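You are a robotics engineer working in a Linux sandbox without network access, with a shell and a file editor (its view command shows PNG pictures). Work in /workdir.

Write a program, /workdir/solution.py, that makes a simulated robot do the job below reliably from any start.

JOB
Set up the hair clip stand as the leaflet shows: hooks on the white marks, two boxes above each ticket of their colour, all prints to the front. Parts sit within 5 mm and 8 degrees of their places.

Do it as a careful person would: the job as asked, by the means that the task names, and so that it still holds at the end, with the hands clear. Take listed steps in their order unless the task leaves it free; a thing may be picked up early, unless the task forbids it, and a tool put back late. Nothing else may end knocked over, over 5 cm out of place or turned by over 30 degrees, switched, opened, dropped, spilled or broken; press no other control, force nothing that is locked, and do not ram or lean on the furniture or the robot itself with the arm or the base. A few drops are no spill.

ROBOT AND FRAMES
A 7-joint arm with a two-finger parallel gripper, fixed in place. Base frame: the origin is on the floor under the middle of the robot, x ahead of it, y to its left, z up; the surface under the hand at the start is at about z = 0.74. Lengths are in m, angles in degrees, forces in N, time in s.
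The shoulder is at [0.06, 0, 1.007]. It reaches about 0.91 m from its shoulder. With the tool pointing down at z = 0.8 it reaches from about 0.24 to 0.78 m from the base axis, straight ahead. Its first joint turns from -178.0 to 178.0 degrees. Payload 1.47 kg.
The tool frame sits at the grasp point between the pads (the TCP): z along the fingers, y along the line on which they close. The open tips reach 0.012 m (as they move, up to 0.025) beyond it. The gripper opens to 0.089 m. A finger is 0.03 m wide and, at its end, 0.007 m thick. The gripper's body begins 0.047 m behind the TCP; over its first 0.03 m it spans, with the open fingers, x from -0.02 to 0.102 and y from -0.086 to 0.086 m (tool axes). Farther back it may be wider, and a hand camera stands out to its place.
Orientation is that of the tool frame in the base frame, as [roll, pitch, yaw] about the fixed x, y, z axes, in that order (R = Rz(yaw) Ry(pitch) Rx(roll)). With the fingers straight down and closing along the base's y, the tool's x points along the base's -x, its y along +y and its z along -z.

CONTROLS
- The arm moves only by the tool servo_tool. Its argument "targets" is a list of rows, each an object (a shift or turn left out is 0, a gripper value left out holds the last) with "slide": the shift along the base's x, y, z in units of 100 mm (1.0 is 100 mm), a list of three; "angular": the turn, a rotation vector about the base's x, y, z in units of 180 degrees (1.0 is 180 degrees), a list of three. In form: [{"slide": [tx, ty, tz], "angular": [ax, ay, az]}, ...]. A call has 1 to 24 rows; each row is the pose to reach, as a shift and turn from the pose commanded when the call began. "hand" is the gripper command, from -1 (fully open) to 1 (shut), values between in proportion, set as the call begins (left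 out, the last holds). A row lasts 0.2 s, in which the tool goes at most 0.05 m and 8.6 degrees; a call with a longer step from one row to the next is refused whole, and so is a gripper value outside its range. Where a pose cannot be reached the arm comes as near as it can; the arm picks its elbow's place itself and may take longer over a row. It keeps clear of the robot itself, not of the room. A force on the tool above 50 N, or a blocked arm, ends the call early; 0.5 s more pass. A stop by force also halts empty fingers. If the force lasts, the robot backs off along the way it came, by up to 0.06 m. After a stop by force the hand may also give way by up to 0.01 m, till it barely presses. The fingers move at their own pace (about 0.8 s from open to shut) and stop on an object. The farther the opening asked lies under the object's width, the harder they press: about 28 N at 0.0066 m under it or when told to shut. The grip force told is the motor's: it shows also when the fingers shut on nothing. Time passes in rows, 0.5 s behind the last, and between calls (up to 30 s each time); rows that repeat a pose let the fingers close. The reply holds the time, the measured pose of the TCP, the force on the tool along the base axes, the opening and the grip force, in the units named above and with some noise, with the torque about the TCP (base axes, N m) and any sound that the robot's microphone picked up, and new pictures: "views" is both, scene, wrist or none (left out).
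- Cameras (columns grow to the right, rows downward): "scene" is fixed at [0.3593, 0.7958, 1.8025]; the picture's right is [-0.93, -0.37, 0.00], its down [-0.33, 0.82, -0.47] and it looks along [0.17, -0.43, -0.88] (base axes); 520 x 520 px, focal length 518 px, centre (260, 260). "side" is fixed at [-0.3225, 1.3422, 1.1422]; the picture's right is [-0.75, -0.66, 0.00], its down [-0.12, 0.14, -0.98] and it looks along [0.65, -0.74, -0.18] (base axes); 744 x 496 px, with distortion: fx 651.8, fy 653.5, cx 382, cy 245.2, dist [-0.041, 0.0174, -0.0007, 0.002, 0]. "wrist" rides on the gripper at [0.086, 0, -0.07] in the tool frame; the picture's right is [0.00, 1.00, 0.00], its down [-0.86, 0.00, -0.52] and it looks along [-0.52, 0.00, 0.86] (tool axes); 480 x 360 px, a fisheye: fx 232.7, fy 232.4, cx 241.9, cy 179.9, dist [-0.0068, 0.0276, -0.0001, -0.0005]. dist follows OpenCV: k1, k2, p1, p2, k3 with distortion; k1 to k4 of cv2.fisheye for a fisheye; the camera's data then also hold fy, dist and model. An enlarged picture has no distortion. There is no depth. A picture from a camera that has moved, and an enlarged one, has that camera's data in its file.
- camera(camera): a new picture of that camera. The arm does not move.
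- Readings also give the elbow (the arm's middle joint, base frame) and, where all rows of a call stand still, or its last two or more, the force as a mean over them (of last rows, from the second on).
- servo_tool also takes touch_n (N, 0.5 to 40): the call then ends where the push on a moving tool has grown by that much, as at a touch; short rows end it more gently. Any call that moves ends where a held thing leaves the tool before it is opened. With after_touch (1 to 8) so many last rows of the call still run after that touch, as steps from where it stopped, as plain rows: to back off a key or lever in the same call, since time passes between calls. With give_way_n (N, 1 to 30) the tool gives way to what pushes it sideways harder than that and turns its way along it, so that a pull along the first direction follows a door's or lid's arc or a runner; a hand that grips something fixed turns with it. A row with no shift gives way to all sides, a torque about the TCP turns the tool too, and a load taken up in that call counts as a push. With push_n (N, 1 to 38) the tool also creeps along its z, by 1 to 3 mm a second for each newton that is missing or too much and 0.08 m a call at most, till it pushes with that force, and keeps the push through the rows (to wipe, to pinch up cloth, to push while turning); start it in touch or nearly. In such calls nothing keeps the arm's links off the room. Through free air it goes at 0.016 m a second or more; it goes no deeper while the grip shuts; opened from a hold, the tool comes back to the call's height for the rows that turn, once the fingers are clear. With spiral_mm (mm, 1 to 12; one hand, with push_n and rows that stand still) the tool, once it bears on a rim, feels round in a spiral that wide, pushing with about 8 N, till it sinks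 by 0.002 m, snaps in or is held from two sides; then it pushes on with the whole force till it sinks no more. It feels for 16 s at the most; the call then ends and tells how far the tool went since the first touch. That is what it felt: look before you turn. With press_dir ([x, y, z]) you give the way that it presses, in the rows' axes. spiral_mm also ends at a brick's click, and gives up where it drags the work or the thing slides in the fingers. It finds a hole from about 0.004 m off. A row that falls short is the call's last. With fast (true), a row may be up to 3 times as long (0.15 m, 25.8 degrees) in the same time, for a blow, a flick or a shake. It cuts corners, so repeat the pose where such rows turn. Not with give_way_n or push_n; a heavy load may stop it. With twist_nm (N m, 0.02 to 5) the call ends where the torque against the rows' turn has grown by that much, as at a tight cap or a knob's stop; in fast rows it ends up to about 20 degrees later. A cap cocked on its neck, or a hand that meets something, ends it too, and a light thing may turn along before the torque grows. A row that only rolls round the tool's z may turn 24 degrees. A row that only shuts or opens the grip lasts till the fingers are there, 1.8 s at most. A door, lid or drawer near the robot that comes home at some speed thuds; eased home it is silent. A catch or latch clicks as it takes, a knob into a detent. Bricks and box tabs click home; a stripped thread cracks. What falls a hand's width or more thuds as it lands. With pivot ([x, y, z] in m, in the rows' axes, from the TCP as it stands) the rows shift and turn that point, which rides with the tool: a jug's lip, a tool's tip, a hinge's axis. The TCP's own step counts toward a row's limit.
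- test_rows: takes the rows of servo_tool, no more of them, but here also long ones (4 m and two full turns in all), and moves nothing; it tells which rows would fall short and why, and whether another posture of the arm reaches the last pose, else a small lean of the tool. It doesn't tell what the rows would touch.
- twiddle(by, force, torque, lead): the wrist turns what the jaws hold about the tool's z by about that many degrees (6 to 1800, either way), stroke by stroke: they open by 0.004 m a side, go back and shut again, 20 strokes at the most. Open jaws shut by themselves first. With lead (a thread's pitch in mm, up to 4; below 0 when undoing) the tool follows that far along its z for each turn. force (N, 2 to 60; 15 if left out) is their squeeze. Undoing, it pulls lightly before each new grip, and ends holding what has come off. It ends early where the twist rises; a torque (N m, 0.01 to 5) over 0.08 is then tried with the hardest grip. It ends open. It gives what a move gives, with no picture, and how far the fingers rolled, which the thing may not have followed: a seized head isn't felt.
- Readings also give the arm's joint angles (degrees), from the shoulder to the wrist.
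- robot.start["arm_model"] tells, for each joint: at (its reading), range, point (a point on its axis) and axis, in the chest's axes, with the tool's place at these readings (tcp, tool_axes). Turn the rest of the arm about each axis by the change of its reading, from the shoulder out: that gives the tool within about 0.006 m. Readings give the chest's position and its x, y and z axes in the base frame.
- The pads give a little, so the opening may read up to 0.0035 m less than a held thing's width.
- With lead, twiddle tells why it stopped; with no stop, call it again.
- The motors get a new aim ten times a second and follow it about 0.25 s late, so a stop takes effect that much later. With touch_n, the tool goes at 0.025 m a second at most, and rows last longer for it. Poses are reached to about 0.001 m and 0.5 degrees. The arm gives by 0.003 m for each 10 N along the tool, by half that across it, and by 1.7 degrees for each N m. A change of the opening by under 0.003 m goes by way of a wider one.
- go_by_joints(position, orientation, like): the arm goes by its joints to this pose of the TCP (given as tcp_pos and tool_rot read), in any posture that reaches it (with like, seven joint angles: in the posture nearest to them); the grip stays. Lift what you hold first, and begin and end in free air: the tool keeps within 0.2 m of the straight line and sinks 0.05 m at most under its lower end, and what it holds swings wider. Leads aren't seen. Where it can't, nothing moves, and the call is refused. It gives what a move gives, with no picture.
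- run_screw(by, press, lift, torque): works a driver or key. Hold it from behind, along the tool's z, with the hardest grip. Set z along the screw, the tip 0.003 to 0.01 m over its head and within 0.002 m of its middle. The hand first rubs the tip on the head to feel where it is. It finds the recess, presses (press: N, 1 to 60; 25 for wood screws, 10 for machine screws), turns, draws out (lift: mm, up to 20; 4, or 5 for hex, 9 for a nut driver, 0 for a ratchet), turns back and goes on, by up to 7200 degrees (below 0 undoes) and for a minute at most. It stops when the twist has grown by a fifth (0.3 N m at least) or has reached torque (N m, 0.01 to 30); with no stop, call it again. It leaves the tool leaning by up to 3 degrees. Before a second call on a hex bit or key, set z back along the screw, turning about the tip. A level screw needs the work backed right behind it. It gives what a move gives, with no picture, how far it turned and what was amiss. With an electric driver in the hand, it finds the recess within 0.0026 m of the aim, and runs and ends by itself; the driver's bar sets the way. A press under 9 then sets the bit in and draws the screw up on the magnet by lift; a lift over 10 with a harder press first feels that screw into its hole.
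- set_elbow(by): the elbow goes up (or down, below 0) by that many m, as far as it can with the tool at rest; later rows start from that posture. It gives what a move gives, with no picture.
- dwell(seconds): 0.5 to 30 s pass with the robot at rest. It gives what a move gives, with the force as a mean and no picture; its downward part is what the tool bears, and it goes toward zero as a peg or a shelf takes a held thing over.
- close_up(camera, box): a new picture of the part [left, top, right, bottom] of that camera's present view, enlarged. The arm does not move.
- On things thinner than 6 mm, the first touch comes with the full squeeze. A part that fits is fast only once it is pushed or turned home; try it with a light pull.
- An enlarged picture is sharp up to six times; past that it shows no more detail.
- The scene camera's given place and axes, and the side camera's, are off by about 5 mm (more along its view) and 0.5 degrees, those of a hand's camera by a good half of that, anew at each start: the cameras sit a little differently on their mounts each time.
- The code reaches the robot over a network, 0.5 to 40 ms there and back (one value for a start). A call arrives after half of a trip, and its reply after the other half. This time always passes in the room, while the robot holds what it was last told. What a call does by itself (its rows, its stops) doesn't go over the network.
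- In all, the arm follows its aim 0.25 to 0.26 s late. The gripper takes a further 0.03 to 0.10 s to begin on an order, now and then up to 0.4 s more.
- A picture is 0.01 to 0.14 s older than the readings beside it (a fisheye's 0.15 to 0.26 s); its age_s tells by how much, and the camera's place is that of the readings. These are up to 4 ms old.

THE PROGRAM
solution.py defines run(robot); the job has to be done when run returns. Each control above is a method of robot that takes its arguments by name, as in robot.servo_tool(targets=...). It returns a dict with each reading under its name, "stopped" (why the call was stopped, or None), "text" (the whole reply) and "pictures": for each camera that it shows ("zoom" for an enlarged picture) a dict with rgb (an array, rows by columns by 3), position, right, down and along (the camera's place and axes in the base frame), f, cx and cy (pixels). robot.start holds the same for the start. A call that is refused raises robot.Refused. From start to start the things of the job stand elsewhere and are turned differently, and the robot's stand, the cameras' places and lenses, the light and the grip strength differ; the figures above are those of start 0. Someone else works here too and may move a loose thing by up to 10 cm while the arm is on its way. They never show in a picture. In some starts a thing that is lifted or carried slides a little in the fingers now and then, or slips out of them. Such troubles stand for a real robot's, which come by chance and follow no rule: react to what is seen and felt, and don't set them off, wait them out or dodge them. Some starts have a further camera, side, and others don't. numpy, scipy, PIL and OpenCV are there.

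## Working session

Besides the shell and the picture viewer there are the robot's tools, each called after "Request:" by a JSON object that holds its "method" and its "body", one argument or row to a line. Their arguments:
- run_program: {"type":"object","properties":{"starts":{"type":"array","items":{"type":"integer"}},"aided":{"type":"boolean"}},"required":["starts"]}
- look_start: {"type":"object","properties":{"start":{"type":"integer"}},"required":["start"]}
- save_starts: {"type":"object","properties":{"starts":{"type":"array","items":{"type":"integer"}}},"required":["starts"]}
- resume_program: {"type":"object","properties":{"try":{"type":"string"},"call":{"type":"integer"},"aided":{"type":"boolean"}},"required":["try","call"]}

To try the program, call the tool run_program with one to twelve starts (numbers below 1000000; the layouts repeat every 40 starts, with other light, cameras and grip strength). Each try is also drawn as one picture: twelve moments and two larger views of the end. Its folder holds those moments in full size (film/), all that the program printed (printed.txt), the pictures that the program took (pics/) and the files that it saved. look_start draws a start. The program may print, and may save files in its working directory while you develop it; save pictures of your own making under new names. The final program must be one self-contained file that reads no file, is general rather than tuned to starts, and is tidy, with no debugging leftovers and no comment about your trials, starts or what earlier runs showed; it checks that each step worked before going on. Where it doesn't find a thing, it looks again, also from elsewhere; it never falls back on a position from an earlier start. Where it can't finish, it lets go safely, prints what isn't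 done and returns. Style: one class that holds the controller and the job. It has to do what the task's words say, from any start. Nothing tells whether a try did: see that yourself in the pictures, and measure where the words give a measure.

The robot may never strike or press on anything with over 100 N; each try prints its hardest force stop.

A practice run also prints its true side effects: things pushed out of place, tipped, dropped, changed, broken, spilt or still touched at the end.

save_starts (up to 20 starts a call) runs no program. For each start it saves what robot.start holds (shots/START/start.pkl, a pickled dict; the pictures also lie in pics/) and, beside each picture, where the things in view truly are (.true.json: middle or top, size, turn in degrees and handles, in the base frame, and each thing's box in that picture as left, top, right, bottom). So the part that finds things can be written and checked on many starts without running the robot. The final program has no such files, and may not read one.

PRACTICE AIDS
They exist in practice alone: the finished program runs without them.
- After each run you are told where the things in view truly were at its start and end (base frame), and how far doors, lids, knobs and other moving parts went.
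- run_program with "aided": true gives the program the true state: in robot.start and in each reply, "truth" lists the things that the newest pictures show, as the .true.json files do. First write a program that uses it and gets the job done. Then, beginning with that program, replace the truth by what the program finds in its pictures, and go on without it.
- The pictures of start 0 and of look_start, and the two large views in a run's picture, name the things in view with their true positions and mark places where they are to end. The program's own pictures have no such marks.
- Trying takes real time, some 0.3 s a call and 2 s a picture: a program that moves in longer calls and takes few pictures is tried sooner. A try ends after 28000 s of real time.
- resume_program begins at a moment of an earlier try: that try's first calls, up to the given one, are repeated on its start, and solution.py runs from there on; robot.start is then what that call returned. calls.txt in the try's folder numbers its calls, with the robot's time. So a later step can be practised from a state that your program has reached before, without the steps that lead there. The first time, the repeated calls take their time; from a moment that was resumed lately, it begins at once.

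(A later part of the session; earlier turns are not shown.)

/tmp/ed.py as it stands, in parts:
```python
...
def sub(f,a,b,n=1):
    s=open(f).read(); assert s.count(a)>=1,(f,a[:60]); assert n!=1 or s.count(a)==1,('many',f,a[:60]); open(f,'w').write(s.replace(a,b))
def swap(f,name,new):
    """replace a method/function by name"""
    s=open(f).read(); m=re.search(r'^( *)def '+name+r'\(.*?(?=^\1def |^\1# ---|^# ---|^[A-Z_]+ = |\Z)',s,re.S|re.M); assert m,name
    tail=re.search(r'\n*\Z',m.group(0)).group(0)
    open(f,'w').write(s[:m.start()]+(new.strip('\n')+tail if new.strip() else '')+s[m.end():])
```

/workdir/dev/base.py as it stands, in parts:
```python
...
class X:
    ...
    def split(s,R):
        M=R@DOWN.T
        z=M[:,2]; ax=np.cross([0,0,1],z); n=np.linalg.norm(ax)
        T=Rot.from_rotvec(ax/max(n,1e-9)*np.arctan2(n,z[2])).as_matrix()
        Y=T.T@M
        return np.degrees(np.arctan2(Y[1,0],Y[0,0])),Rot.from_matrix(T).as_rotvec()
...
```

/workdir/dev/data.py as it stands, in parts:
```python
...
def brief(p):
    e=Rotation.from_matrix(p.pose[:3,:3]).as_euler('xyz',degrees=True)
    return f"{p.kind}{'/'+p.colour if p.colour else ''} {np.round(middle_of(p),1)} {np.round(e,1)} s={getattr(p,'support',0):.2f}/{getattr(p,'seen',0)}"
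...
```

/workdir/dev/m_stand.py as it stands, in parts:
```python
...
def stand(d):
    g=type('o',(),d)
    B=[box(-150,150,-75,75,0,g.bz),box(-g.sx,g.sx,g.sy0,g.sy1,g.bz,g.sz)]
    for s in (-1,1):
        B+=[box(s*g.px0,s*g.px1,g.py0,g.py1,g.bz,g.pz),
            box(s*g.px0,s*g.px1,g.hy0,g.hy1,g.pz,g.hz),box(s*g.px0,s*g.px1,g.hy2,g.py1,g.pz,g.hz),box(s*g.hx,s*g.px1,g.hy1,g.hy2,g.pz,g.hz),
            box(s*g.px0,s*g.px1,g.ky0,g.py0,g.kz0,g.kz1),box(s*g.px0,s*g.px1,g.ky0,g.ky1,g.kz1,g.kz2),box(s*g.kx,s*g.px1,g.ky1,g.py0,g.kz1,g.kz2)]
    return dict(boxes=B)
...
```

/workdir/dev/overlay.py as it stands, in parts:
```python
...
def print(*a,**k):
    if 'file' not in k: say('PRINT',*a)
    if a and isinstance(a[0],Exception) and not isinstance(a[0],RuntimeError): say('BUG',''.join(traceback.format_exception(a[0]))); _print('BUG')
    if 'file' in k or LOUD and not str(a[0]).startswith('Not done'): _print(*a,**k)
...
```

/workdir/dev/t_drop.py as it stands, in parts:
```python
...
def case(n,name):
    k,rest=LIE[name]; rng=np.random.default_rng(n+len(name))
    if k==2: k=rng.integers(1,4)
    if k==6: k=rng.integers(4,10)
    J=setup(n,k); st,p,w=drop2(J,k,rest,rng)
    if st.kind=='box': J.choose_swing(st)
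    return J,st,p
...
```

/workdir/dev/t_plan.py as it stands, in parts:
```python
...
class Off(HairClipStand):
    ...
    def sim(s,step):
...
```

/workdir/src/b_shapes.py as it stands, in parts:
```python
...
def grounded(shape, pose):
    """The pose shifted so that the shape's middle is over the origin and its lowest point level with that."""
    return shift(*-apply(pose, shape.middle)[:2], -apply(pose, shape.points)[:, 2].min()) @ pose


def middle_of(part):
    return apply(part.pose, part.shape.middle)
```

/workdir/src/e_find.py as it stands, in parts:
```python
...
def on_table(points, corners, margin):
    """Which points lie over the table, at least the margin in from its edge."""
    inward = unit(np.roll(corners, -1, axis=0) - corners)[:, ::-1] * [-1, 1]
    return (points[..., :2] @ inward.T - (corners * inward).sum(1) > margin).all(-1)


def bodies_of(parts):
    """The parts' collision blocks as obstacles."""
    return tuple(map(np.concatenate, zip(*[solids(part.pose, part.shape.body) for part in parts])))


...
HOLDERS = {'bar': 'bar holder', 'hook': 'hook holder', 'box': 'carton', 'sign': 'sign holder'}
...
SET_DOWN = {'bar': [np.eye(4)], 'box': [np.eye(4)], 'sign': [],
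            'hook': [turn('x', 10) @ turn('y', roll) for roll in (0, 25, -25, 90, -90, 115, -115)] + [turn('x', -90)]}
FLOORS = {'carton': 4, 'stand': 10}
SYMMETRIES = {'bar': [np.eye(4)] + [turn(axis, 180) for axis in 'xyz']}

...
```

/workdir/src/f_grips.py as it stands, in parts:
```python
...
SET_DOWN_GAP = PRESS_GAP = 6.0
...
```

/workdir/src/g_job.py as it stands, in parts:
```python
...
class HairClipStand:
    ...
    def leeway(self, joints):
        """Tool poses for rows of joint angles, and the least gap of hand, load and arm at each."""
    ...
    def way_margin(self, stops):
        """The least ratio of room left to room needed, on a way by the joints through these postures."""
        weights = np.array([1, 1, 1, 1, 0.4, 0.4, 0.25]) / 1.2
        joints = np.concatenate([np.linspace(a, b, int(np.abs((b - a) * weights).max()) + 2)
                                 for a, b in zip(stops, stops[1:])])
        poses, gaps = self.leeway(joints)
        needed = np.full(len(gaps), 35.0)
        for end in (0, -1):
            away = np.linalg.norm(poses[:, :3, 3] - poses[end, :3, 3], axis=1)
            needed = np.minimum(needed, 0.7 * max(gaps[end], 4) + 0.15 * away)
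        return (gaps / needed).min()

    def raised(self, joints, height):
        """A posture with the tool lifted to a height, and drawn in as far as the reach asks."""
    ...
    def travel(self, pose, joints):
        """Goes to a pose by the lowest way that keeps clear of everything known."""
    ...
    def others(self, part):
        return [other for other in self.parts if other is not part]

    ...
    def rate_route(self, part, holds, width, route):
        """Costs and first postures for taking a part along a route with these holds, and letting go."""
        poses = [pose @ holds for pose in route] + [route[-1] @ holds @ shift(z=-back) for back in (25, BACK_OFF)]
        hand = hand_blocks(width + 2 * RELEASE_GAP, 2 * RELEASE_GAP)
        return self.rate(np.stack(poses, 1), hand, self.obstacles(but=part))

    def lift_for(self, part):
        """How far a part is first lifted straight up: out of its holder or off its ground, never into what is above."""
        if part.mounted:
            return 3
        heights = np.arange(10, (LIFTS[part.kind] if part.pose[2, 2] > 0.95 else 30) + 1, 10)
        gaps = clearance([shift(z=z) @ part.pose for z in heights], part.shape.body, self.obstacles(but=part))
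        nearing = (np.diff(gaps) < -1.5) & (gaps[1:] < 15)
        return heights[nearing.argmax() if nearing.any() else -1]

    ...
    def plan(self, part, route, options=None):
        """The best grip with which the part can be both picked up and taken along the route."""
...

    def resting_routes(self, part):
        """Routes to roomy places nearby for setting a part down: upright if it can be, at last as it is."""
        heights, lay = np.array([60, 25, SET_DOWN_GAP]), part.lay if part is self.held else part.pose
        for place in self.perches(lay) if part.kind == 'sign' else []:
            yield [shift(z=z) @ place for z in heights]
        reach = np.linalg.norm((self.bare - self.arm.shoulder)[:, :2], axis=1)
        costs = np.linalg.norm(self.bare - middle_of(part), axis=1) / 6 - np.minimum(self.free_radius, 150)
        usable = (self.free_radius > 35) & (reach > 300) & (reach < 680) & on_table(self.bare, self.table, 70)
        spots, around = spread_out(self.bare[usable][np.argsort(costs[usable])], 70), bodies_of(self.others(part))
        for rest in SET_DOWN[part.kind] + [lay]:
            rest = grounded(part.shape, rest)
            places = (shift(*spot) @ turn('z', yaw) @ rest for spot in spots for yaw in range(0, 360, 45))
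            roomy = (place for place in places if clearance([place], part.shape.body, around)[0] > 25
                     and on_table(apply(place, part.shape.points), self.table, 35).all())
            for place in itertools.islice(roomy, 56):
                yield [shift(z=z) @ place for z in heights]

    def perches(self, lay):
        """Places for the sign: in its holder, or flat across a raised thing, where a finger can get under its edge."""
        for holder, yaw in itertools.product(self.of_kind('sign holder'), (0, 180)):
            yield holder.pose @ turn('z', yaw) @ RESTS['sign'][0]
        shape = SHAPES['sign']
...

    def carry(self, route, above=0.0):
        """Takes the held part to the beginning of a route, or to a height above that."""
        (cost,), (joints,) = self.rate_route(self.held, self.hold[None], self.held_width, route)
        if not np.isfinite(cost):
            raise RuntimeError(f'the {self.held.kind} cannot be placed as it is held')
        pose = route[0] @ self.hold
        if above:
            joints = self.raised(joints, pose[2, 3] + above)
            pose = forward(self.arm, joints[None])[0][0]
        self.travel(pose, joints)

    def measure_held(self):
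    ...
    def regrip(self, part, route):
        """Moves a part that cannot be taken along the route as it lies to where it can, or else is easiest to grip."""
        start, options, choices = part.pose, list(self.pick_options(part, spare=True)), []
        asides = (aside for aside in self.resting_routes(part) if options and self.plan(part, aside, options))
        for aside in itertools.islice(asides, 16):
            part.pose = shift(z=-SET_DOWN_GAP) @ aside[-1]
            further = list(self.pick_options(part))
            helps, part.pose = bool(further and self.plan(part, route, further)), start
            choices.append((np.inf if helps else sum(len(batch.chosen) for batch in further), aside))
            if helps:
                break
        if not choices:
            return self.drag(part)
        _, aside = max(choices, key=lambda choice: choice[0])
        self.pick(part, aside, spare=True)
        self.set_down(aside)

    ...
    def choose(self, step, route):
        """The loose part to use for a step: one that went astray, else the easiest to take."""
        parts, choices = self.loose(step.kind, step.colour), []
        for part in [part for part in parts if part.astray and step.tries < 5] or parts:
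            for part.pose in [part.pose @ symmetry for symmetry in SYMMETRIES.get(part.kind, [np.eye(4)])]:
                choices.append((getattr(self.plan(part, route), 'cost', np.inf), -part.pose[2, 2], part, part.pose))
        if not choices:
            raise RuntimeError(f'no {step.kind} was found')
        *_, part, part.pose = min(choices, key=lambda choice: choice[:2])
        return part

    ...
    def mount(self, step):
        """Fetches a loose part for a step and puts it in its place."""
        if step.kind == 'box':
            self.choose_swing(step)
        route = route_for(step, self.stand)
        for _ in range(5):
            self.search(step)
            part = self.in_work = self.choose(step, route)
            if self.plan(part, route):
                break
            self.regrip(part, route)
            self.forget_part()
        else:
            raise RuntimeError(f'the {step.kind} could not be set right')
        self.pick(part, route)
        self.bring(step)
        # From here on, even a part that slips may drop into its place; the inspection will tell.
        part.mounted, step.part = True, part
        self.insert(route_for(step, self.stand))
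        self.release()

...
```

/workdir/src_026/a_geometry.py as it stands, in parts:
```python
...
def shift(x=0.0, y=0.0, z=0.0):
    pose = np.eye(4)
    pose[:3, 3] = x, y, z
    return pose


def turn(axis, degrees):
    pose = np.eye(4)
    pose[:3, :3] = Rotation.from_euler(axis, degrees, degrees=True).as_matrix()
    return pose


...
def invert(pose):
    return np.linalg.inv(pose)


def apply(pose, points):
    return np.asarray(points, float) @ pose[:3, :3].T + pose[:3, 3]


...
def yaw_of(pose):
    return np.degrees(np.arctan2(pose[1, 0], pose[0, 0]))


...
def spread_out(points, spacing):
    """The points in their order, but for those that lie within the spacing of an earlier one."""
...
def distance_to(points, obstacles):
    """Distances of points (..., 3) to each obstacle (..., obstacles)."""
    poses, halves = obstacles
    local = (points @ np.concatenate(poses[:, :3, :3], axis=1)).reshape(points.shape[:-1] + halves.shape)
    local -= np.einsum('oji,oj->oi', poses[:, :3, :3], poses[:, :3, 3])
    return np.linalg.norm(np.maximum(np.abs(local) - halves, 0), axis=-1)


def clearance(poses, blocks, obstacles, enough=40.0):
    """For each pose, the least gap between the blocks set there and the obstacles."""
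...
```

```bash
cd /workdir; cat dev/t_plan.py dev/t_drop.py; echo ------; cat /tmp/d.py /tmp/n.py /tmp/g.py; echo -----; cat dev/x_drop.py dev/x_dragtest.py dev/x_upto.py
```

```text
exec(open('/workdir/dev/env.py').read())
def settle(p,pose):
    if p.kind=='hook':
        for r in (25,-25,115,-115):
            q=pose@turn('y',(0 if abs(r)<90 else 90*np.sign(r))-r)
            if np.allclose(pose[2,:3],(turn('x',10)@turn('y',r))[2,:3],atol=0.01): pose=shift(*apply(pose,p.shape.middle)-apply(q,p.shape.middle))@q; break
    return shift(z=TABLE_Z-apply(pose,p.shape.points)[:,2].min())@pose
class Off(HairClipStand):
    def __init__(s,d,upto=0):
        L=pickle.load(open(f'/workdir/runs/{d}/log.pkl','rb')); s.arm=L['arm']; s.table=L['table']; s.held=None; s.opening=60; s.n=0
        es=[e for e in L['log'] if e[0]=='find' and e[1][0]<18]; e=es[-1]
        s.parts=[new_part(*p[:3]) for p in e[3]]+[new_part(*p) for p in e[2]]
        s.stand,=s.of_kind('stand'); s.steps=list_steps(dict(zip(MARKS,BOX_COLOURS)))
        t=np.arange(-1200,1201,10.); g=np.dstack(np.meshgrid(t,t,[TABLE_Z],indexing='ij'))
        m=on_table(g,s.table,10); m[m]=distance_to(g[m]+[0,0,3],bodies_of(s.parts)).min(-1)>15
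        s.bare=g[m]; s.free_radius=10*cv2.distanceTransform(m.astype(np.uint8),cv2.DIST_L2,5)[m]
        if 'bare' in L: s.bare,s.free_radius=L['bare'],L['free_radius']
        for st in s.steps[:upto]:
            p=s.loose(st.kind,st.colour)[0]; p.pose=s.stand.pose@seat_of(st,s.stand); p.mounted=True; st.part=p
        s.joints=s.arm.at.copy(); s.joints=s.raised(s.joints,1200)
    def go(s,q):
        w,m=s.clearest(s.ways_to(q)); s.joints=q; s.worst=min(s.worst,m)
        if m<0.3: raise RuntimeError('no clear way')
    def pick(s,part,route,spare=False):
        s.n=0
        p=s.plan(part,route,s.pick_options(part,spare))
        if not p: raise RuntimeError('no grip')
        s.opening=p.opening; s.go(p.joints); s.costs.append(round(p.cost,1))
        pose=shift(z=s.lift_for(part))@part.pose@p.reach; s.joints=inverse(s.arm,pose[None],s.joints[None])[0][0]
        s.held,s.hold,s.held_width,s.opening=part,p.hold,p.width,p.width
    def travel(s,pose,q): s.go(q)
    def set_down(s,route):
        s.carry(route); s.held.pose=settle(s.held,route[-1]) if s.held.kind!='sign' else shift(z=-SET_DOWN_GAP)@route[-1]; pose=route[-1]@s.hold@shift(z=-BACK_OFF); s.joints=inverse(s.arm,pose[None],s.joints[None])[0][0]; s.held=None; s.n+=1
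    def drag(s,part):
        p=s.plan_drag(part)
        if not p: raise RuntimeError('no drag')
        s.opening=0; s.go(p.joints); s.costs.append(-round(np.linalg.norm(p.move)))
        s.joints=inverse(s.arm,(shift(*p.move)@p.pose@shift(z=-60))[None],s.joints[None])[0][0]; part.pose=shift(*p.move)@part.pose
        if clearance([part.pose],part.shape.body,bodies_of(s.others(part)))[0]>4: part.pose=shift(z=TABLE_Z-apply(part.pose,part.shape.points)[:,2].min())@part.pose
    def sim(s,step):
        s.costs=[]; s.worst=9; t=time.time(); route=route_for(step,s.stand)
        try:
            part=s.choose(step,route)
            for _ in range(4):
                if s.plan(part,route): break
                s.regrip(part,route)
            s.pick(part,route); s.carry(route,130); s.carry(route); r='ok'
        except RuntimeError as e: r='FAIL '+str(e)
        return f'{r} {[float(c) for c in s.costs]} m{s.worst:.2f} {time.time()-t:.0f}s'
RUNS=['019_start0','019_start1','019_start2','019_start4','019_start5','019_start13','018_start18','018_start25','017_start12','017_start24']
LIE={'bar flat':(0,shift(z=4)@turn('x',90)),'hook up':(2,shift(z=29)@turn('x',12)),'hook side':(2,shift(z=14)@turn('x',8)@turn('y',90)),'hook down':(2,shift(z=1)@turn('x',7)@turn('y',180)),
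 'box front up':(6,shift(z=8)@turn('x',-90)),'box back up':(6,shift(z=8)@turn('x',90)),'box edge':(6,shift(z=28)@turn('y',90)),'sign face up':(10,shift(z=2)@turn('x',-90)),'sign face down':(10,shift(z=2)@turn('x',90))}
def drop(J,k,rest,rng,on_base):
    st=J.steps[k]; p=J.loose(st.kind,st.colour)[0]; p.astray=True; rest=shift(*-apply(rest,p.shape.middle)[:2])@rest
    for _ in range(3000):
        if on_base: pose=J.stand.pose@shift(rng.uniform(-110,110),rng.uniform(-50,55),10)@turn('z',rng.uniform(0,360) if st.kind in('hook','box') else rng.normal()*8)@rest
        else: pose=shift(*J.stand.pose[:2,3]+rng.uniform(-280,280,2),TABLE_Z)@turn('z',rng.uniform(0,360))@rest
        if clearance([shift(z=2)@pose],p.shape.body,bodies_of(J.others(p)))[0]>1.5 and on_table(apply(pose,p.shape.points),J.table,10).all() and np.linalg.norm((pose[:3,3]-J.arm.shoulder)[:2])<720: break
    p.pose=pose; return st
def at_entry(d,n,kind=None,last=True):
    """the planner in the state of the log entry ('fallen'/'find') that starts with view n"""
    J=Off(d); L=pickle.load(open(f'/workdir/runs/{d}/log.pkl','rb'))
    e=[e for e in L['log'] if e[0] in('fallen','find') and e[1][0]==n and e[2] and (not kind or kind in (e[2][0][0],e[2][0][2]))][-1 if last else 0]
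    J.parts=[]
    for k,p,c,m in e[3]: J.parts.append(new_part(k,p,c)); J.parts[-1].mounted=m
    part=new_part(*e[2][0]); part.astray=True; J.parts.append(part); J.stand,=J.of_kind('stand')
    t=[l for l in open(f'/workdir/runs/{d}/trace.txt') if 'tickets' in l][0]; c=eval(t.split('tickets')[1]); J.steps=list_steps({0.:c[0],-85.:c[1],85.:c[2]})
    for st in J.steps:
        if st.base and not st.base.part: continue
        seat=J.stand.pose@seat_of(st,J.stand)
        st.part=next((p for p in J.of_kind(st.kind) if p.mounted and np.linalg.norm(middle_of(p)-apply(seat,p.shape.middle))<12),None)
    J.step=next(st for st in J.steps if not st.part and st.kind==part.kind and st.colour==part.colour)
    return J,part
def near(J,part): return [(o.kind,int(clearance([part.pose],part.shape.body,bodies_of([o]),120)[0])) for o in J.others(part) if clearance([part.pose],part.shape.body,bodies_of([o]),120)[0]<120]
def logs_by_layout():
    out={}
    for f in sorted(glob.glob('/workdir/runs/0[1-9]*_start*/log.pkl')):
        if int(f.split('/')[-2][:3])>=17: out[int(f.split('start')[1].split('/')[0])%40]=f
    return out
class Nom(Off):
    """the planner on a layout, from the true places"""
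    def __init__(s,n,seed=0):
        s.arm=read_arm(pickle.load(open(f'/workdir/shots/{n}/start.pkl','rb'))); s.held=None; s.opening=60; s.n=0
        s.parts=true_parts(things(n)); rng=np.random.default_rng(n+seed)
        for p,c in zip(s.of_kind('box'),rng.permutation(BOX_COLOURS*2)): p.colour=str(c)
        def add(kind,xy,yaw):
            if not s.of_kind(kind): s.parts.append(new_part(kind,shift(*xy,TABLE_Z)@turn('z',yaw)))
        B=s.of_kind('box'); add('carton',np.mean([b.pose[:2,3] for b in B],0),yaw_of(B[0].pose))
        g,=s.of_kind('sign'); add('sign holder',g.pose[:2,3],yaw_of(g.pose))
        H=[h for h in s.of_kind('hook') if middle_of(h)[2]>765]; add('hook holder',np.mean([h.pose[:2,3] for h in H],0),yaw_of(H[0].pose))
        for h in s.of_kind('hook'):
            if middle_of(h)[2]<765: h.pose=shift(*middle_of(h)[:2],TABLE_Z)@turn('z',yaw_of(h.pose))@shift(0,42,29)@turn('x',12)
        f=logs_by_layout().get(n); s.known=bool(f)
        if f:
            L=pickle.load(open(f,'rb')); s.table=L['table']; s.parts+=[new_part(*p) for p in L['parts'] if p[0] in('leaflet','bar holder') and not s.of_kind(p[0])]
        else:
            s.table=cv2.convexHull(np.float32([p.pose[:2,3]+d for p in s.parts for d in itertools.product((-130,130),repeat=2)]))[:,0]
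        s.stand,=s.of_kind('stand'); s.steps=list_steps(dict(zip(MARKS,BOX_COLOURS)),s.remote_marks())
        t=np.arange(-1200,1201,10.); g=np.dstack(np.meshgrid(t,t,[TABLE_Z],indexing='ij'))
        m=on_table(g,s.table,10); m[m]=distance_to(g[m]+[0,0,3],bodies_of(s.parts)).min(-1)>15
        s.bare=g[m]; s.free_radius=10*cv2.distanceTransform(m.astype(np.uint8),cv2.DIST_L2,5)[m]
        s.joints=s.raised(s.arm.at.copy(),1200)
    def whole(s):
        out=[]
        for st in s.steps:
            if st.kind=='box': s.choose_swing(st)
            r=s.sim(st); p=s.held or s.loose(st.kind,st.colour)[0]
            if s.held: s.joints=inverse(s.arm,(route_for(st,s.stand)[-1]@s.hold@shift(z=-60))[None],s.joints[None])[0][0]
            s.held=None; p.pose=s.stand.pose@seat_of(st,s.stand); p.mounted=True; st.part=p
            r=r.replace('ok ','').rsplit(' ',2); out.append(r[0]+(f's{st.swing}' if st.swing else '')+(r[1] if s.worst<0.7 else ''))
        return ' '.join(out)
def why(J,part,spare=True):
    """how many grips pass each test"""
    lift=J.lift_for(part)
    for g in GRIPS[part.kind]+SPARE_GRIPS[part.kind]*spare:
        P=part.pose@g.reaches; n=[len(P)]
        P=P[(P[:,2,2]<-0.45)]; n.append(len(P))
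        P=P[np.linalg.norm(P[:,:3,3]-150*P[:,:3,2]-J.arm.shoulder,axis=1)<750]; n.append(len(P))
        if len(P): P=P[np.isfinite(postures(J.arm,P)[1])]
        n.append(('ik',len(P)))
        if len(P): P=P[clearance(P,hand_blocks(g.opening,g.opening-g.width),J.obstacles(but=part),8)>1.6]
        n.append(('others',len(P)))
        if len(P): P=P[clearance(P,hand_blocks(g.opening),J.obstacles(),8)>1.6]
        n.append(('self',len(P)))
        for name,f in [(b,lambda P,b=b:P@shift(z=-b)) for b in (12,30,60)]+[('lift',lambda P:shift(z=lift)@P)]:
            if len(P): P=P[clearance(f(P),hand_blocks(g.opening),J.obstacles(),8)>1.6]
            n.append((name,len(P)))
        if len(P): n.append(('rate',int(np.isfinite(J.rate(np.stack([P@shift(z=-60),P,shift(z=lift)@P],1),hand_blocks(g.opening),J.obstacles())[0]).sum())))
        print('  ',part.kind,g.width,*[x if isinstance(x,int) else f'{x[0]}:{x[1]}' for x in n])
exec(open('/workdir/dev/t_plan.py').read())
def setup(n,k):
    J=Nom(n)
    for st in J.steps[:k]:
        p=J.loose(st.kind,st.colour)[0]; p.pose=J.stand.pose@seat_of(st,J.stand); p.mounted=True; st.part=p
    return J
def drop2(J,k,rest,rng):
    """somewhere along the way from its holder to the stand"""
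    st=J.steps[k]; p=J.loose(st.kind,st.colour)[0]; p.astray=True; a=middle_of(p); b=apply(route_for(st,J.stand)[0],p.shape.middle)
    rest=grounded(p.shape,rest); u=rng.choice([0,rng.uniform(),1],p=[0.3,0.55,0.15]); c=a+u*(b-a); y0=yaw_of(p.pose)+u*((yaw_of(J.stand.pose)-yaw_of(p.pose)+180)%360-180)
    for i in range(3000):
        xy=c[:2]+rng.normal(size=2)*(15+i/10); yaw=y0+rng.normal()*(10+i/20)
        on=inside(apply(invert(J.stand.pose),[[*xy,745]]),SHAPES['stand'].blocks[:1])[0,0]
        pose=shift(*xy,TABLE_Z+10*on)@turn('z',yaw)@rest
        if clearance([shift(z=2)@pose],p.shape.body,bodies_of(J.others(p)))[0]>0.5 and on_table(middle_of(p),J.table,10): break
    p.pose=pose; return st,p,f'u{u:.1f}{" base" if on else ""}'
def case(n,name):
    k,rest=LIE[name]; rng=np.random.default_rng(n+len(name))
    if k==2: k=rng.integers(1,4)
    if k==6: k=rng.integers(4,10)
    J=setup(n,k); st,p,w=drop2(J,k,rest,rng)
    if st.kind=='box': J.choose_swing(st)
    return J,st,p
def go(s,q):
    w,m=s.clearest(s.ways_to(q))
    if m<0.3:
        P,g=s.leeway(np.array(w)); print('  held',s.held and s.held.kind,'m',round(m,2),'gaps',np.round(g,1))
        for j,p in zip(w,P): print('     ',np.round(j),np.round(p[:3,3]),np.round(p[:3,2],2))
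        raise RuntimeError('no clear way')
    s.joints=q; s.worst=min(s.worst,m)
------
exec(open('/workdir/dev/t_drop.py').read())
if __name__=='__main__':
    par=int(sys.argv[1]); names=sys.argv[3:]
    for n in range(par,int(sys.argv[2]),2):
      for name in names:
        k,rest=LIE[name]; rng=np.random.default_rng(n+len(name))
        if k==2: k=rng.integers(1,4)
        if k==6: k=rng.integers(4,10)
        J=setup(n,k); st,p,w=drop2(J,k,rest,rng); nr=[x for x in near(J,p) if x[1]<25]
        if st.kind=='box': J.choose_swing(st)
        print(n,name,k,w,nr,J.sim(st),flush=True)
exec(open('/workdir/dev/t_plan.py').read())
for n in map(int,sys.argv[1:]):
    t=time.time(); J=Nom(n); print(n,'L' if J.known else '-',J.whole(),f'{time.time()-t:.0f}s',flush=True)
exec(open('/workdir/dev/t_drop.py').read())
_pick=Off.pick
def pick(s,part,route,spare=False):
    print('   pick',brief(part),'->',np.round(apply(route[-1],part.shape.middle)),np.round(route[-1][2,:3],2)); _pick(s,part,route,spare); print('     hold',s.held_width,np.round(s.hold[:3,3]),np.round(s.hold[:3,2],2))
Off.pick=pick
for a in sys.argv[1:]:
    n,name=a.split(' ',1); J,st,p=case(int(n),name); print(a,'stand',np.round(J.stand.pose[:3,3]),round(yaw_of(J.stand.pose)),brief(p)); print(J.sim(st),flush=True); why(J,p)
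    route=route_for(st,J.stand)
    print('   route ok',[(int(g.width),int(np.isfinite(J.rate_route(p,g.holds,g.width,route)[0]).sum())) for g in GRIPS[p.kind][-2:]])
-----

# ---- practice only: let parts fall on purpose, to try the recovery
class Dropper(Dev):
    KINDS={'bar':0.5,'hook':0.8,'box':0.6,'sign':0.6}
    def mount(s,step):
        if not hasattr(s,'rng'): s.rng=np.random.default_rng(int(abs(s.robot.start['tcp_pos'][1])*1e4+abs(s.stand.pose[0,3]))+SEED)
        s.when=s.rng.choice([0,0,0,1]) if step.tries==1 and s.rng.random()<s.KINDS[step.kind] else None
        s.stage=None
        super().mount(step)
    def bring(s,step):
        s.stage=0
        try: super().bring(step)
        finally: s.stage=None
    def travel(s,pose,q):
        if getattr(s,'stage',None) is not None and s.held:
            if s.stage==s.when:
                s.margins=[]; way,_=s.clearest(s.ways_to(q)); way=np.array(way)
                t=np.r_[0,np.cumsum(np.abs(np.diff(way,axis=0)).max(1)+1e-3)]; u=s.rng.uniform(0,t[-1])
                at=np.array([np.interp(u,t,c) for c in way.T])
                for w in list(way[1:][t[1:]<u])+[at]: s.jump(forward(s.arm,w[None])[0][0],w)
                say('DROP',s.held.kind,'stage',s.stage,f'{u/t[-1]:.2f}','at',np.round(apply(invert(s.stand.pose),middle_of(s.held))))
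                s.when=None
                s.robot.servo_tool(targets=[{}]*4,hand=float(np.clip(1-(s.held_width+16)/44.5,-1,1)))
                s.moved(s.robot.servo_tool(targets=[{}],hand=1.0))
            s.stage+=1
        super().travel(pose,q)
    def next_step(s):
        for st in s.steps:
            if not st.part and (st.tries>=3 or (st.base and st.base.tries>=6 and not st.base.part)) and st.tries<6:
                say('GAVE UP',st.name); st.tries=6
        steps=s.steps; s.steps=[st for st in steps if st.part or st.tries<6]
        try: return super().next_step()
        finally: s.steps=steps
MAXTRIES=9; SEED=0; LOUD=False
def run(robot):
    t=time.time(); job=Dev.job=Dropper(Spy(robot))
    try: job.run()
    except Exception: say(traceback.format_exc()); _print('CRASH',traceback.format_exc()[-200:])
    finish(job,t)
exec(open('/workdir/dev/x_resume.py').read())
def run(robot):
    t=time.time(); s=restore(robot); p=s.last_fallen; s.parts.append(p); s.step=s.next_step()
    def truth():
        s.look(); return [(x['centre'],x['yaw']) for x in Dev.truth if NAMES.get(x['name'])==p.kind and np.linalg.norm(np.multiply(x['centre'],1000)-middle_of(p))<90 and x['tilt']>45]
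    try:
        s.set_opening(0)
        for force,move,lean in ((2,[-25,6,0],0),(4,[-20,6,0],0),(8,[-15,0,0],0),(4,[-15,0,0],30)):
            top=apply(p.pose,[0,0,40])+[0,0,8]
            P=np.array([shift(*top)@turn('y',-lean)@turn('z',y)@DOWN@shift(z=-25-6) for y in range(0,360,15)])
            c,q=s.rate(np.stack([P@shift(z=-60),P,shift(*move)@P],1),hand_blocks(0),s.obstacles()); i=c.argmin(); _print('cost',c[i])
            if np.isinf(c[i]): continue
            s.travel(P[i]@shift(z=-60),q[i]); _print(truth())
            s.slide([P[i]]); s.slide([shift(z=-15)@P[i]],touch=1.5,pace=4); _print('touch',s.tool[:3,3]-P[i][:3,3],s.force)
            rows=[{}]*3+[{'slide':list(np.multiply(move,k/8)/100)} for k in range(1,9)]
            r=s.robot.servo_tool(targets=rows+rows[-1:]*2,push_n=force,press_dir=[0,0,-1]); s.note(r); s.aim=s.tool
            _print(r['text'][:330].replace('\n','; '))
            s.slide([shift(z=10)@s.aim,shift(z=10)@s.aim@shift(z=-60)]); T=truth(); _print(force,move,T)
            if T: p.pose=shift(*(np.multiply(T[0][0],1000)-middle_of(p))*[1,1,0])@p.pose
    except Exception: _print('CRASH',traceback.format_exc()[-400:])
    finish(s,t)

# ---- practice only: the first steps alone
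UPTO=1
_survey=Dev.survey
def survey(s,*a):
    _survey(s,*a); s.steps=s.steps[:UPTO]
Dev.survey=survey
```

```bash
cd /workdir; cat dev/ed.py dev/env.py; cat dev/overlay.py; ls runs | tail -30
```

```text
import re
def sub(f,a,b,n=1):
    s=open(f).read(); assert s.count(a)>=1,(f,a[:60]); assert n!=1 or s.count(a)==1,('many',f,a[:60]); open(f,'w').write(s.replace(a,b))
def swap(f,name,new):
    """replace a method/function by name"""
    s=open(f).read(); m=re.search(r'^( *)def '+name+r'\(.*?(?=^\1def |^\1# ---|^# ---|^[A-Z_]+ = |\Z)',s,re.S|re.M); assert m,name
    tail=re.search(r'\n*\Z',m.group(0)).group(0)
    open(f,'w').write(s[:m.start()]+(new.strip('\n')+tail if new.strip() else '')+s[m.end():])
import glob,time
for _f in sorted(glob.glob('/workdir/src/[a-y]_*.py')): exec(compile(open(_f).read(),_f,'exec'))
exec(open('/workdir/dev/data.py').read())


# ================= development overlay
import pickle, time, os, traceback
exec(open('/workdir/dev/data.py').read())
LOUD=True; MAXTRIES=3; LOG=[]; TRUTH={}; STATES={}
_fit=fit_edges; _ev=print_evidence; _print=print
def say(*a): print(f'[{Dev.now:.0f}]',*a,flush=True)
def print(*a,**k):
    if 'file' not in k: say('PRINT',*a)
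    if a and isinstance(a[0],Exception) and not isinstance(a[0],RuntimeError): say('BUG',''.join(traceback.format_exception(a[0]))); _print('BUG')
    if 'file' in k or LOUD and not str(a[0]).startswith('Not done'): _print(*a,**k)
def true_err(p):
    c=[x for x in Dev.truth if NAMES.get(x['name'],x['name'])==p.kind]
    if not c: return ''
    m=middle_of(p); x=min(c,key=lambda x:np.linalg.norm(np.multiply(x['centre'],1000)-m))
    return f"ERR {np.round(p.pose[:3,:3].T@(m-np.multiply(x['centre'],1000)),1)} y{x['yaw']:.0f} t{x['tilt']:.0f}"
def print_evidence(views,part,parts):
    e=_ev(views,part,parts)
    if e: say('  print',part.kind,f'{e:.2f}')
    return e
def fit_edges(parts,views,slack,others=(),**kw):
    before=[p.pose for p in parts]; m=_fit(parts,views,slack,others,**kw)
    if not Dev.quiet:
        for p,b in zip(parts,before):
            d=to_step(invert(b)@p.pose); say('  fit',brief(p),'d',np.round(d[:3],1),np.round(np.degrees(d[3:]),1),'v',[v.n for v in views][:3],true_err(p))
        LOG.append(('fit',[v.n for v in views],[(p.kind,p.pose,p.colour) for p in parts],[(p.kind,p.pose,p.colour) for p in others],[v.camera for v in views],before))
    return m
class Spy:
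    def __init__(s,robot): s.r=robot; s.calls=0; s.start=robot.start; s.Refused=robot.Refused
    def __getattr__(s,n):
        f=getattr(s.r,n)
        def g(**k):
            r=f(**k); s.calls+=1
            if r.get('truth') and n!='close_up':
                old=Dev.all_truth; Dev.truth=[x for x in r['truth'] if 'centre' in x]
                for x in Dev.truth:
                    if not any(y['name']==x['name'] and np.linalg.norm(np.subtract(y['centre'],x['centre']))<0.004 for y in old):
                        old.append(x)
                        if Dev.surveyed and 'yaw' in x and not(Dev.job.held and NAMES.get(x['name'])==Dev.job.held.kind and np.linalg.norm(np.subtract(x['centre'],r['tcp_pos']))<0.09): say('  TRUTH new',x['name'],x['centre'],x['yaw'],x['tilt'])
            return r
        return g
class Dev(HairClipStand):
    now=0; quiet=False; views=[]; truth=[]; all_truth=[]; surveyed=False
    def note(s,r):
        Dev.now=r['time_s']; s.force=r['contact_force']; s.torque=r['torque']
        if r['stopped']: say('  stopped:',r['stopped'][:50],r['contact_force'],'at',r['tcp_pos'],'call',s.robot.calls)
        for l in r['text'].split('\n'):
            if 'sound' in l or 'heard' in l: say('  ',l)
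        return super().note(r)
    def survey(s,*a):
        super().survey(*a); Dev.surveyed=True; say('tickets',[next(t.colour for t in s.steps[4:7] if t.base.x==x) for x in (0,-85,85)])
    def wrist_view(s,pic):
        v=super().wrist_view(pic); v.n=len(Dev.views); Dev.views.append(Record(**vars(v))); return v
    def find(s,views,kind,*a,**k):
        Dev.quiet=True; t=time.time()
        try: out=super().find(views,kind,*a,**k)
        finally: Dev.quiet=False
        for p in out: say('found',brief(p),f'c={p.score:.2f}','v',views[0].n,true_err(p))
        if not out: say('found no',kind)
        LOG.append(('find',[v.n for v in views],[(p.kind,p.pose,p.colour) for p in out],[(p.kind,p.pose,p.colour,p.mounted) for p in s.parts],[v.camera for v in views]))
        return out
    def jump(s,pose,q,splits=3):
        if splits<3: say('  split jump',np.round(s.joints),np.round(q))
        q0=s.joints; super().jump(pose,q,splits); e=to_step(invert(pose)@s.tool)
        if np.abs(s.joints-q).max()>20 or np.linalg.norm(e[:3])>2: say('  jump',np.round(q),'got',np.round(s.joints),'err',np.round(e[:3],1),np.round(np.degrees(e[3:]),2))
    def trim(s):
        a=s.tool[:3,3]-s.aim[:3,3]; super().trim(); b=s.tool[:3,3]-s.aim[:3,3]
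        if np.any(a!=b): say('  trim',np.round(a,1),np.round(b,1))
    def slide(s,poses,touch=None,**k):
        r=super().slide(poses,touch,**k)
        if touch:
            F=s.stand.pose[:3,:3].T; say('  slide touch' if r else '  slide free','end-goal',np.round(F@(s.tool[:3,3]-poses[-1][:3,3]),1),'F',np.round(F@s.force,1),'T',np.round(F@s.torque,2))
        return r
    def set_opening(s,o):
        super().set_opening(o)
        if o==0: say('  grip',round(s.opening,1),'F',s.force)
    def hover(s,part,*a,**k):
        say('== hover',brief(part),'call',s.robot.calls); p=super().hover(part,*a,**k)
        say('plan',f'cost {p.cost:.1f}',np.round(p.reach[:3,3]),np.round(p.reach[:3,2],2),np.round(p.joints)); return p
    def inspect(s):
        Dev.quiet=True; n=len(Dev.views)
        try: super().inspect()
        finally: Dev.quiet=False
        st=[t for t in s.steps if t.part]
        LOG.append(('fit',list(range(n,len(Dev.views))),[(t.part.kind,t.part.pose,t.part.colour) for t in st],[('stand',s.stand.pose,None)],[v.camera for v in Dev.views[n:]]))
        say('  inspect v',n,f'stand {s.stand.support:.2f}',' | '.join(f"{t.kind[:2]} {' '.join(f'{x:.1f}' for x in misfit(t,s.stand))} s{100*t.part.support:.0f}" for t in st))
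        if Dev.truth: say('   errs',' '.join(true_err(t.part)[4:] for t in st))
    def travel(s,pose,q):
        s.margins=[]; 
        try: super().travel(pose,q)
        finally:
            if s.margins and (s.margins[-1][1]<1 or len(s.margins)>1): say(f'  way margin {s.margins[-1][1]:.2f} stops {len(s.margins[-1][0])} leads {len(s.margins)-1}')
    def clearest(s,ways):
        r=super().clearest(ways); s.margins.append(r); return r
    def find_fallen(s,views,kind,colour,centre,g):
        Dev.quiet=True
        try: out=super().find_fallen(views,kind,colour,centre,g)
        finally: Dev.quiet=False
        say('fallen',*([brief(out[0]),f'c={out[0].score:.2f}',true_err(out[0])] if out else ['no',kind]),'v',views[0].n,len(views))
        LOG.append(('fallen',[v.n for v in views],[(p.kind,p.pose,p.colour) for p in out],[(p.kind,p.pose,p.colour,p.mounted) for p in s.parts],[v.camera for v in views],(kind,colour,centre),list(Dev.truth)))
        return out
    def next_step(s):
        if s.robot.calls not in STATES:
            STATES[s.robot.calls]=pickle.dumps({k:v for k,v in vars(s).items() if k not in('robot','bare','free_radius','margins')}); say('STATE',s.robot.calls)
        st=super().next_step()
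        if st and st.tries>=MAXTRIES: say('GAVE UP',st.name); return None
        return st
    def choose_swing(s,step):
        super().choose_swing(step)
        if step.swing: say('SWING',step.swing)
    def adjust(s,step): say('== ADJUST',step.kind); super().adjust(step)
    def regrip(s,part,route): say('== REGRIP',brief(part)); super().regrip(part,route)
def run(robot):
    t=time.time(); job=Dev.job=Dev(Spy(robot))
    try: job.run()
    except Exception: say(traceback.format_exc()); _print('CRASH',traceback.format_exc()[-200:])
    finish(job,t)
def finish(job,t):
    _print('DONE',f'{Dev.now:.0f}s',' '.join(f'{t.kind[0]}{t.tries}' for t in job.steps))
    say('mount',np.round(to_step(job.mount_error)*[1,1,1,1e3,1e3,1e3],1),f'real {time.time()-t:.0f}s')
    for v in Dev.views: v.rgb=cv2.imencode('.jpg',v.rgb,[cv2.IMWRITE_JPEG_QUALITY,95,cv2.IMWRITE_JPEG_SAMPLING_FACTOR,cv2.IMWRITE_JPEG_SAMPLING_FACTOR_444])[1]
    pickle.dump(dict(views=Dev.views,log=LOG,table=job.table,table_rgb=job.table_rgb,mount=job.mount_error,parts=[(p.kind,p.pose,p.colour) for p in job.parts],mounted=[p.mounted for p in job.parts],bare=job.bare,free_radius=job.free_radius,arm=job.arm,truth=Dev.all_truth,states=STATES),open('log.pkl','wb'))
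019_start5
020_start1
020_start12
020_start25
020_start5
021_start10
021_start15
022_start3
022_start6
022_start8
022_start9
023_start11
023_start9
024_start21
024_start26
024_start28
024_start49
025_start14
025_start18
025_start21
025_start27
025_start28
025_start37
026_start16
026_start19
026_start22
026_start29
026_start32
026_start36
027_start32
```

```bash
cd /workdir; cat > /tmp/e.py <<'EOF'
exec(open('/workdir/dev/ed.py').read())
G='/workdir/src/g_job.py'
sub(G,"""            needed = np.minimum(needed, 0.7 * max(gaps[end], 4) + 0.15 * away)
        return (gaps / needed).min()""","""            needed = np.minimum(needed, 0.7 * gaps[end] + 0.15 * away)
        return 1 + ((gaps - needed) / np.maximum(needed, 3)).min()""")
sub(G,"if part.pose[2, 2] > 0.95 else 30) + 1, 10)","if part.pose[2, 2] > 0.95 else 50) + 1, 10)")
swap(G,'carry','''
    def carry(self, route, above=0.0):
        """Takes the held part to the beginning of a route or, where there is room, to a height above that."""
        (cost,), (joints,) = self.rate_route(self.held, self.hold[None], self.held_width, route)
        if not np.isfinite(cost):
            raise RuntimeError(f'the {self.held.kind} cannot be placed as it is held')
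        pose = route[0] @ self.hold
        higher = self.raised(joints, pose[2, 3] + above)
        (over,), (gap,) = self.leeway(higher[None])
        self.travel(*(over, higher) if above and gap > 20 else (pose, joints))
''')
swap(G,'resting_routes','''
    def resting_routes(self, part):
        """Routes to roomy places nearby for setting a part down: upright if it can be, at last as it is."""
        heights, lay = np.array([60, 25, SET_DOWN_GAP]), part.lay if part is self.held else part.pose
        for place in self.perches(lay) if part.kind == 'sign' else []:
            yield [shift(z=z) @ place for z in heights]
        reach = np.linalg.norm((self.bare - self.arm.shoulder)[:, :2], axis=1)
        usable = (self.free_radius > 15) & (reach > 280) & (reach < 700) & on_table(self.bare, self.table, 50)
        spots, around = self.bare[usable], bodies_of(self.others(part))
        room = distance_to(spots[:, None] + [[0, 0, 20], [0, 0, 150]], around).min((1, 2))
        costs = (np.linalg.norm(spots - middle_of(part), axis=1) / 8 + np.maximum(0, np.abs(reach[usable] - 480) - 100)
                 - np.minimum(room, 120) - np.minimum(self.free_radius[usable], 60))
        spots = spread_out(spots[np.argsort(costs)], 55)
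        for rest in SET_DOWN[part.kind] + [lay]:
            rest = grounded(part.shape, rest)
            places = (shift(*spot) @ turn('z', yaw) @ rest for spot in spots for yaw in range(0, 360, 45))
            roomy = (place for place in places if clearance([place], part.shape.body, around)[0] > 18
                     and on_table(apply(place, part.shape.points), self.table, 25).all())
            for place in itertools.islice(roomy, 56):
                yield [shift(z=z) @ place for z in heights]
''')
sub(G,"""            helps, part.pose = bool(further and self.plan(part, route, further)), start
""","""            helps = further and any(self.plan(part, route @ symmetry, further) for symmetry in SYMMETRIES[part.kind])
            part.pose = start
""")
sub(G,"SYMMETRIES.get(part.kind, [np.eye(4)])","SYMMETRIES[part.kind]")
sub('/workdir/src/e_find.py',"SYMMETRIES = {'bar': [np.eye(4)] + [turn(axis, 180) for axis in 'xyz']}","SYMMETRIES = dict.fromkeys(HOLDERS, [np.eye(4)]) | {'bar': [np.eye(4)] + [turn(axis, 180) for axis in 'zxy']}")
sub('/workdir/dev/t_plan.py',"""                if s.plan(part,route): break
""","""                part=s.choose(step,route)
                if s.plan(part,route): break
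""")
sub('/workdir/dev/t_plan.py',"""            part=s.choose(step,route)
            for _ in range(4):""","""            for _ in range(5):""")
EOF
python3 /tmp/e.py; export OMP_NUM_THREADS=1 OPENBLAS_NUM_THREADS=1
for p in 0 1; do (timeout 560 python3 /tmp/d.py $p 40 'box front up' 'box back up' 'bar flat' > /tmp/d$p.txt 2>&1 &) ; done; sleep 565; cat /tmp/d0.txt /tmp/d1.txt | grep -c ' ok '; grep -hv ' ok ' /tmp/d0.txt /tmp/d1.txt; tail -qn1 /tmp/d0.txt /tmp/d1.txt
```

```text
109
2 box back up 9 u0.9 base [('stand', 0)] FAIL no clear way [-50.0, 9.0] m-2.76 7s
10 box back up 5 u0.6 base [('stand', 0)] FAIL no drag [] m9.00 1s
10 bar flat 0 u0.4 [('stand', 4), ('hook', 21), ('hook', 18), ('hook', 18), ('hook holder', 1)] FAIL no clear way [20.1] m-0.35 42s
28 bar flat 0 u0.2 [('leaflet', 15), ('bar holder', 1)] FAIL no drag [] m9.00 12s
36 box front up 4 u0.6 base [('stand', 0)] FAIL no clear way [-25.0, 9.4] m-0.72 4s
36 box back up 4 u0.8 base [('stand', 0)] FAIL no clear way [-25.0, 11.2] m-0.38 6s
38 box back up 4 u0.6 base [('stand', 0)] FAIL no clear way [] m-0.54 2s
7 bar flat 0 u0.7 [('stand', 10), ('hook', 21), ('hook', 18), ('hook holder', 10)] FAIL no clear way [14.9] m-0.22 5s
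19 bar flat 0 u0.7 [('stand', 8), ('hook', 21)] FAIL no clear way [-25.0, 13.0] m0.05 6s
21 bar flat 0 u0.1 [('bar holder', 5)] FAIL no drag [] m9.00 7s
25 bar flat 0 u0.4 [('stand', 18), ('hook', 21), ('hook', 18), ('hook holder', 2)] FAIL no clear way [10.9] m-0.11 5s
38 bar flat 0 u0.0 [] ok [-80.0, 12.6] m1.14 33s
39 bar flat 0 u0.7 [('stand', 8)] ok [17.9] m1.14 2s
```

```bash
cd /workdir; export OMP_NUM_THREADS=1 OPENBLAS_NUM_THREADS=1; cat /tmp/f.py; cat > /tmp/h.py <<'EOF'
exec(open('/workdir/dev/t_drop.py').read())
Off.go=go
for a in sys.argv[1:]:
    n,name=a.split(' ',1); J,st,p=case(int(n),name); print(a,'stand',np.round(J.stand.pose[:3,3]),round(yaw_of(J.stand.pose)),brief(p),'in stand',np.round(apply(invert(J.stand.pose),middle_of(p)))); print(J.sim(st),flush=True)
EOF
(python3 /tmp/h.py '2 box back up' '36 box front up' '38 box back up' '19 bar flat' > /tmp/h0.txt &) ; python3 /tmp/h.py '7 bar flat' '25 bar flat' '10 bar flat'; cat /tmp/h0.txt
```

```text
exec(open('/workdir/dev/t_drop.py').read())
if __name__=='__main__':
    Off.go=go
    for a in sys.argv[1:]:
        n,name=a.split(' ',1); J,st,p=case(int(n),name); print(a,J.sim(st),flush=True)
7 bar flat stand [605. 298. 740.] -6 bar [538.8 415.9 744. ] [90.   0.   4.6] s=0.00/0 in stand [-78. 110.   4.]
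  held bar m -0.22 gaps [10.2 15.  40. ]
      [  38.   57.    0.   61.    6.   71. -149.] [562. 418. 780.] [-0.17 -0.01 -0.98]
      [  38.   52.    0.   50.    5.   87. -148.] [562. 418. 900.] [-0.17 -0.01 -0.98]
      [-25.  34.  40.  92.  74.  75. 152.] [ 627.  288. 1096.] [-0.07  1.   -0.  ]
FAIL no clear way [14.9] m0.80 5s
25 bar flat stand [568. 306. 740.] 83 bar [384.7 394.8 744. ] [90.   0.  40.5] s=0.00/0 in stand [ 66. 193.   4.]
  held bar m -0.11 gaps [ 1.6 19.7 40.  40.  40. ]
      [ 51.  23.   0. 119.  -0.  38.  10.] [385. 395. 789.] [ 0.  0. -1.]
      [ 39.   8.   0. 139.  -0.  33.  -1.] [385. 265. 799.] [ 0.  0. -1.]
      [ 39.  -9.   0. 128.  -0.  61.  -1.] [385. 265. 960.] [ 0.  0. -1.]
      [  53.   -2.    0.  131. -110.   67.   43.] [ 525.  311. 1096.] [ 0.99 -0.12  0.  ]
      [  53.   -2.    0.  131. -110.   67.   43.] [ 525.  311. 1096.] [ 0.99 -0.12  0.  ]
FAIL no clear way [10.9] m1.14 5s
10 bar flat stand [424. 149. 740.] 104 bar [395.1 357.5 744. ] [90.   0.  37.3] s=0.00/0 in stand [209. -22.   4.]
  held bar m -0.35 gaps [ 2.5 -3.8 40.  40.  26.1 26.1]
      [45. 39.  0. 94. -0. 47.  8.] [487. 427. 777.] [ 0.  0. -1.]
      [49. 46.  0. 79. -0. 54. 11.] [487. 487. 787.] [ 0.  0. -1.]
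      [49. 38.  0. 65. -0. 77. 11.] [487. 487. 960.] [ 0.  0. -1.]
      [  17.    9.    0.  108.   -0.   64. -110.] [550. 151. 960.] [ 0.  0. -1.]
      [  17.   19.    0.  117.   -0.   44. -110.] [550. 151. 827.] [ 0.  0. -1.]
      [  17.   19.    0.  117.   -0.   44. -110.] [550. 151. 827.] [ 0.  0. -1.]
FAIL no clear way [20.1] m1.14 39s
2 box back up stand [ 517. -317.  740.] 55 box/orange [ 558.8 -279.4  758. ] [90.   0.  66.4] s=0.00/0 in stand [ 55. -13.  18.]
  held box m -2.76 gaps [ 5. 40. 40.]
      [ 50.  55. -80. 134.  89.  49. 117.] [ 487. -233.  801.] [ 0.31 -0.14 -0.94]
      [-66.  -5.   0. 104.  15.  95.  47.] [ 276. -333. 1080.] [ 0.14  0.31 -0.94]
      [-64.   8.   0. 131.  18.  56.  37.] [ 276. -333.  831.] [ 0.14  0.31 -0.94]
FAIL no clear way [-50.0, 9.0] m0.35 7s
36 box front up stand [668.  34. 740.] -177 box/pink [679.7  28.2 758. ] [ -90.     0.  -160.1] s=0.00/0 in stand [-11.   6.  18.]
  held box m -0.72 gaps [11.  12.9 40.  40.  40. ]
      [-13.  57.   0.  58.  32.  90.  49.] [673. -11. 830.] [-0.22  0.6  -0.77]
      [-17.  65.   0.  37.  32. 103.  54.] [686. -47. 876.] [-0.22  0.6  -0.77]
      [-20.  38.   0.  41.  36. 124.  64.] [ 587.  -39. 1140.] [-0.22  0.6  -0.77]
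      [  -5.   -3.    0.  147.   61.   61. -138.] [410. 128. 869.] [ 0.    0.77 -0.64]
      [  -5.   -3.    0.  147.   61.   61. -138.] [410. 128. 869.] [ 0.    0.77 -0.64]
FAIL no clear way [-25.0, 9.4] m0.68 4s
38 box back up stand [469. 275. 740.] -112 box/purple [421.4 188.7 758. ] [ 90.  -0. -75.] s=0.00/0 in stand [ 98. -12.  18.]
  held None m -0.54 gaps [40.  40.  18.9]
      [  77.  -54.  -47.  128.  -37.   94. -138.] [ 387.   21. 1049.] [ 0.  0. -1.]
      [  77.  -54.  -47.  128.  -37.   94. -138.] [ 387.   21. 1049.] [ 0.  0. -1.]
      [  26.  -12.    0.  160. -137.   10.  -34.] [370. 175. 826.] [ 0.62  0.17 -0.77]
FAIL no clear way [] m9.00 2s
19 bar flat stand [524. 199. 740.] 158 bar [517.4 303.7 744. ] [ 90.    0.  158.1] s=0.00/0 in stand [ 45. -95.   4.]
  held bar m 0.05 gaps [11.3 31.4 40.  40.  40. ]
      [  30.   38.    0.   96.    0.   46. -128.] [578. 297. 779.] [ 0.  0. -1.]
      [  30.   32.    0.   94.    0.   53. -128.] [578. 297. 839.] [ 0.  0. -1.]
      [  30.   25.    0.   84.    0.   70. -128.] [578. 297. 960.] [ 0.  0. -1.]
      [ -7. -20.   0. 149. 100.  78. -40.] [ 471.  174. 1096.] [ 0.37  0.93 -0.  ]
      [ -7. -20.   0. 149. 100.  78. -40.] [ 471.  174. 1096.] [ 0.37  0.93 -0.  ]
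FAIL no clear way [-25.0, 13.0] m1.14 5s
```

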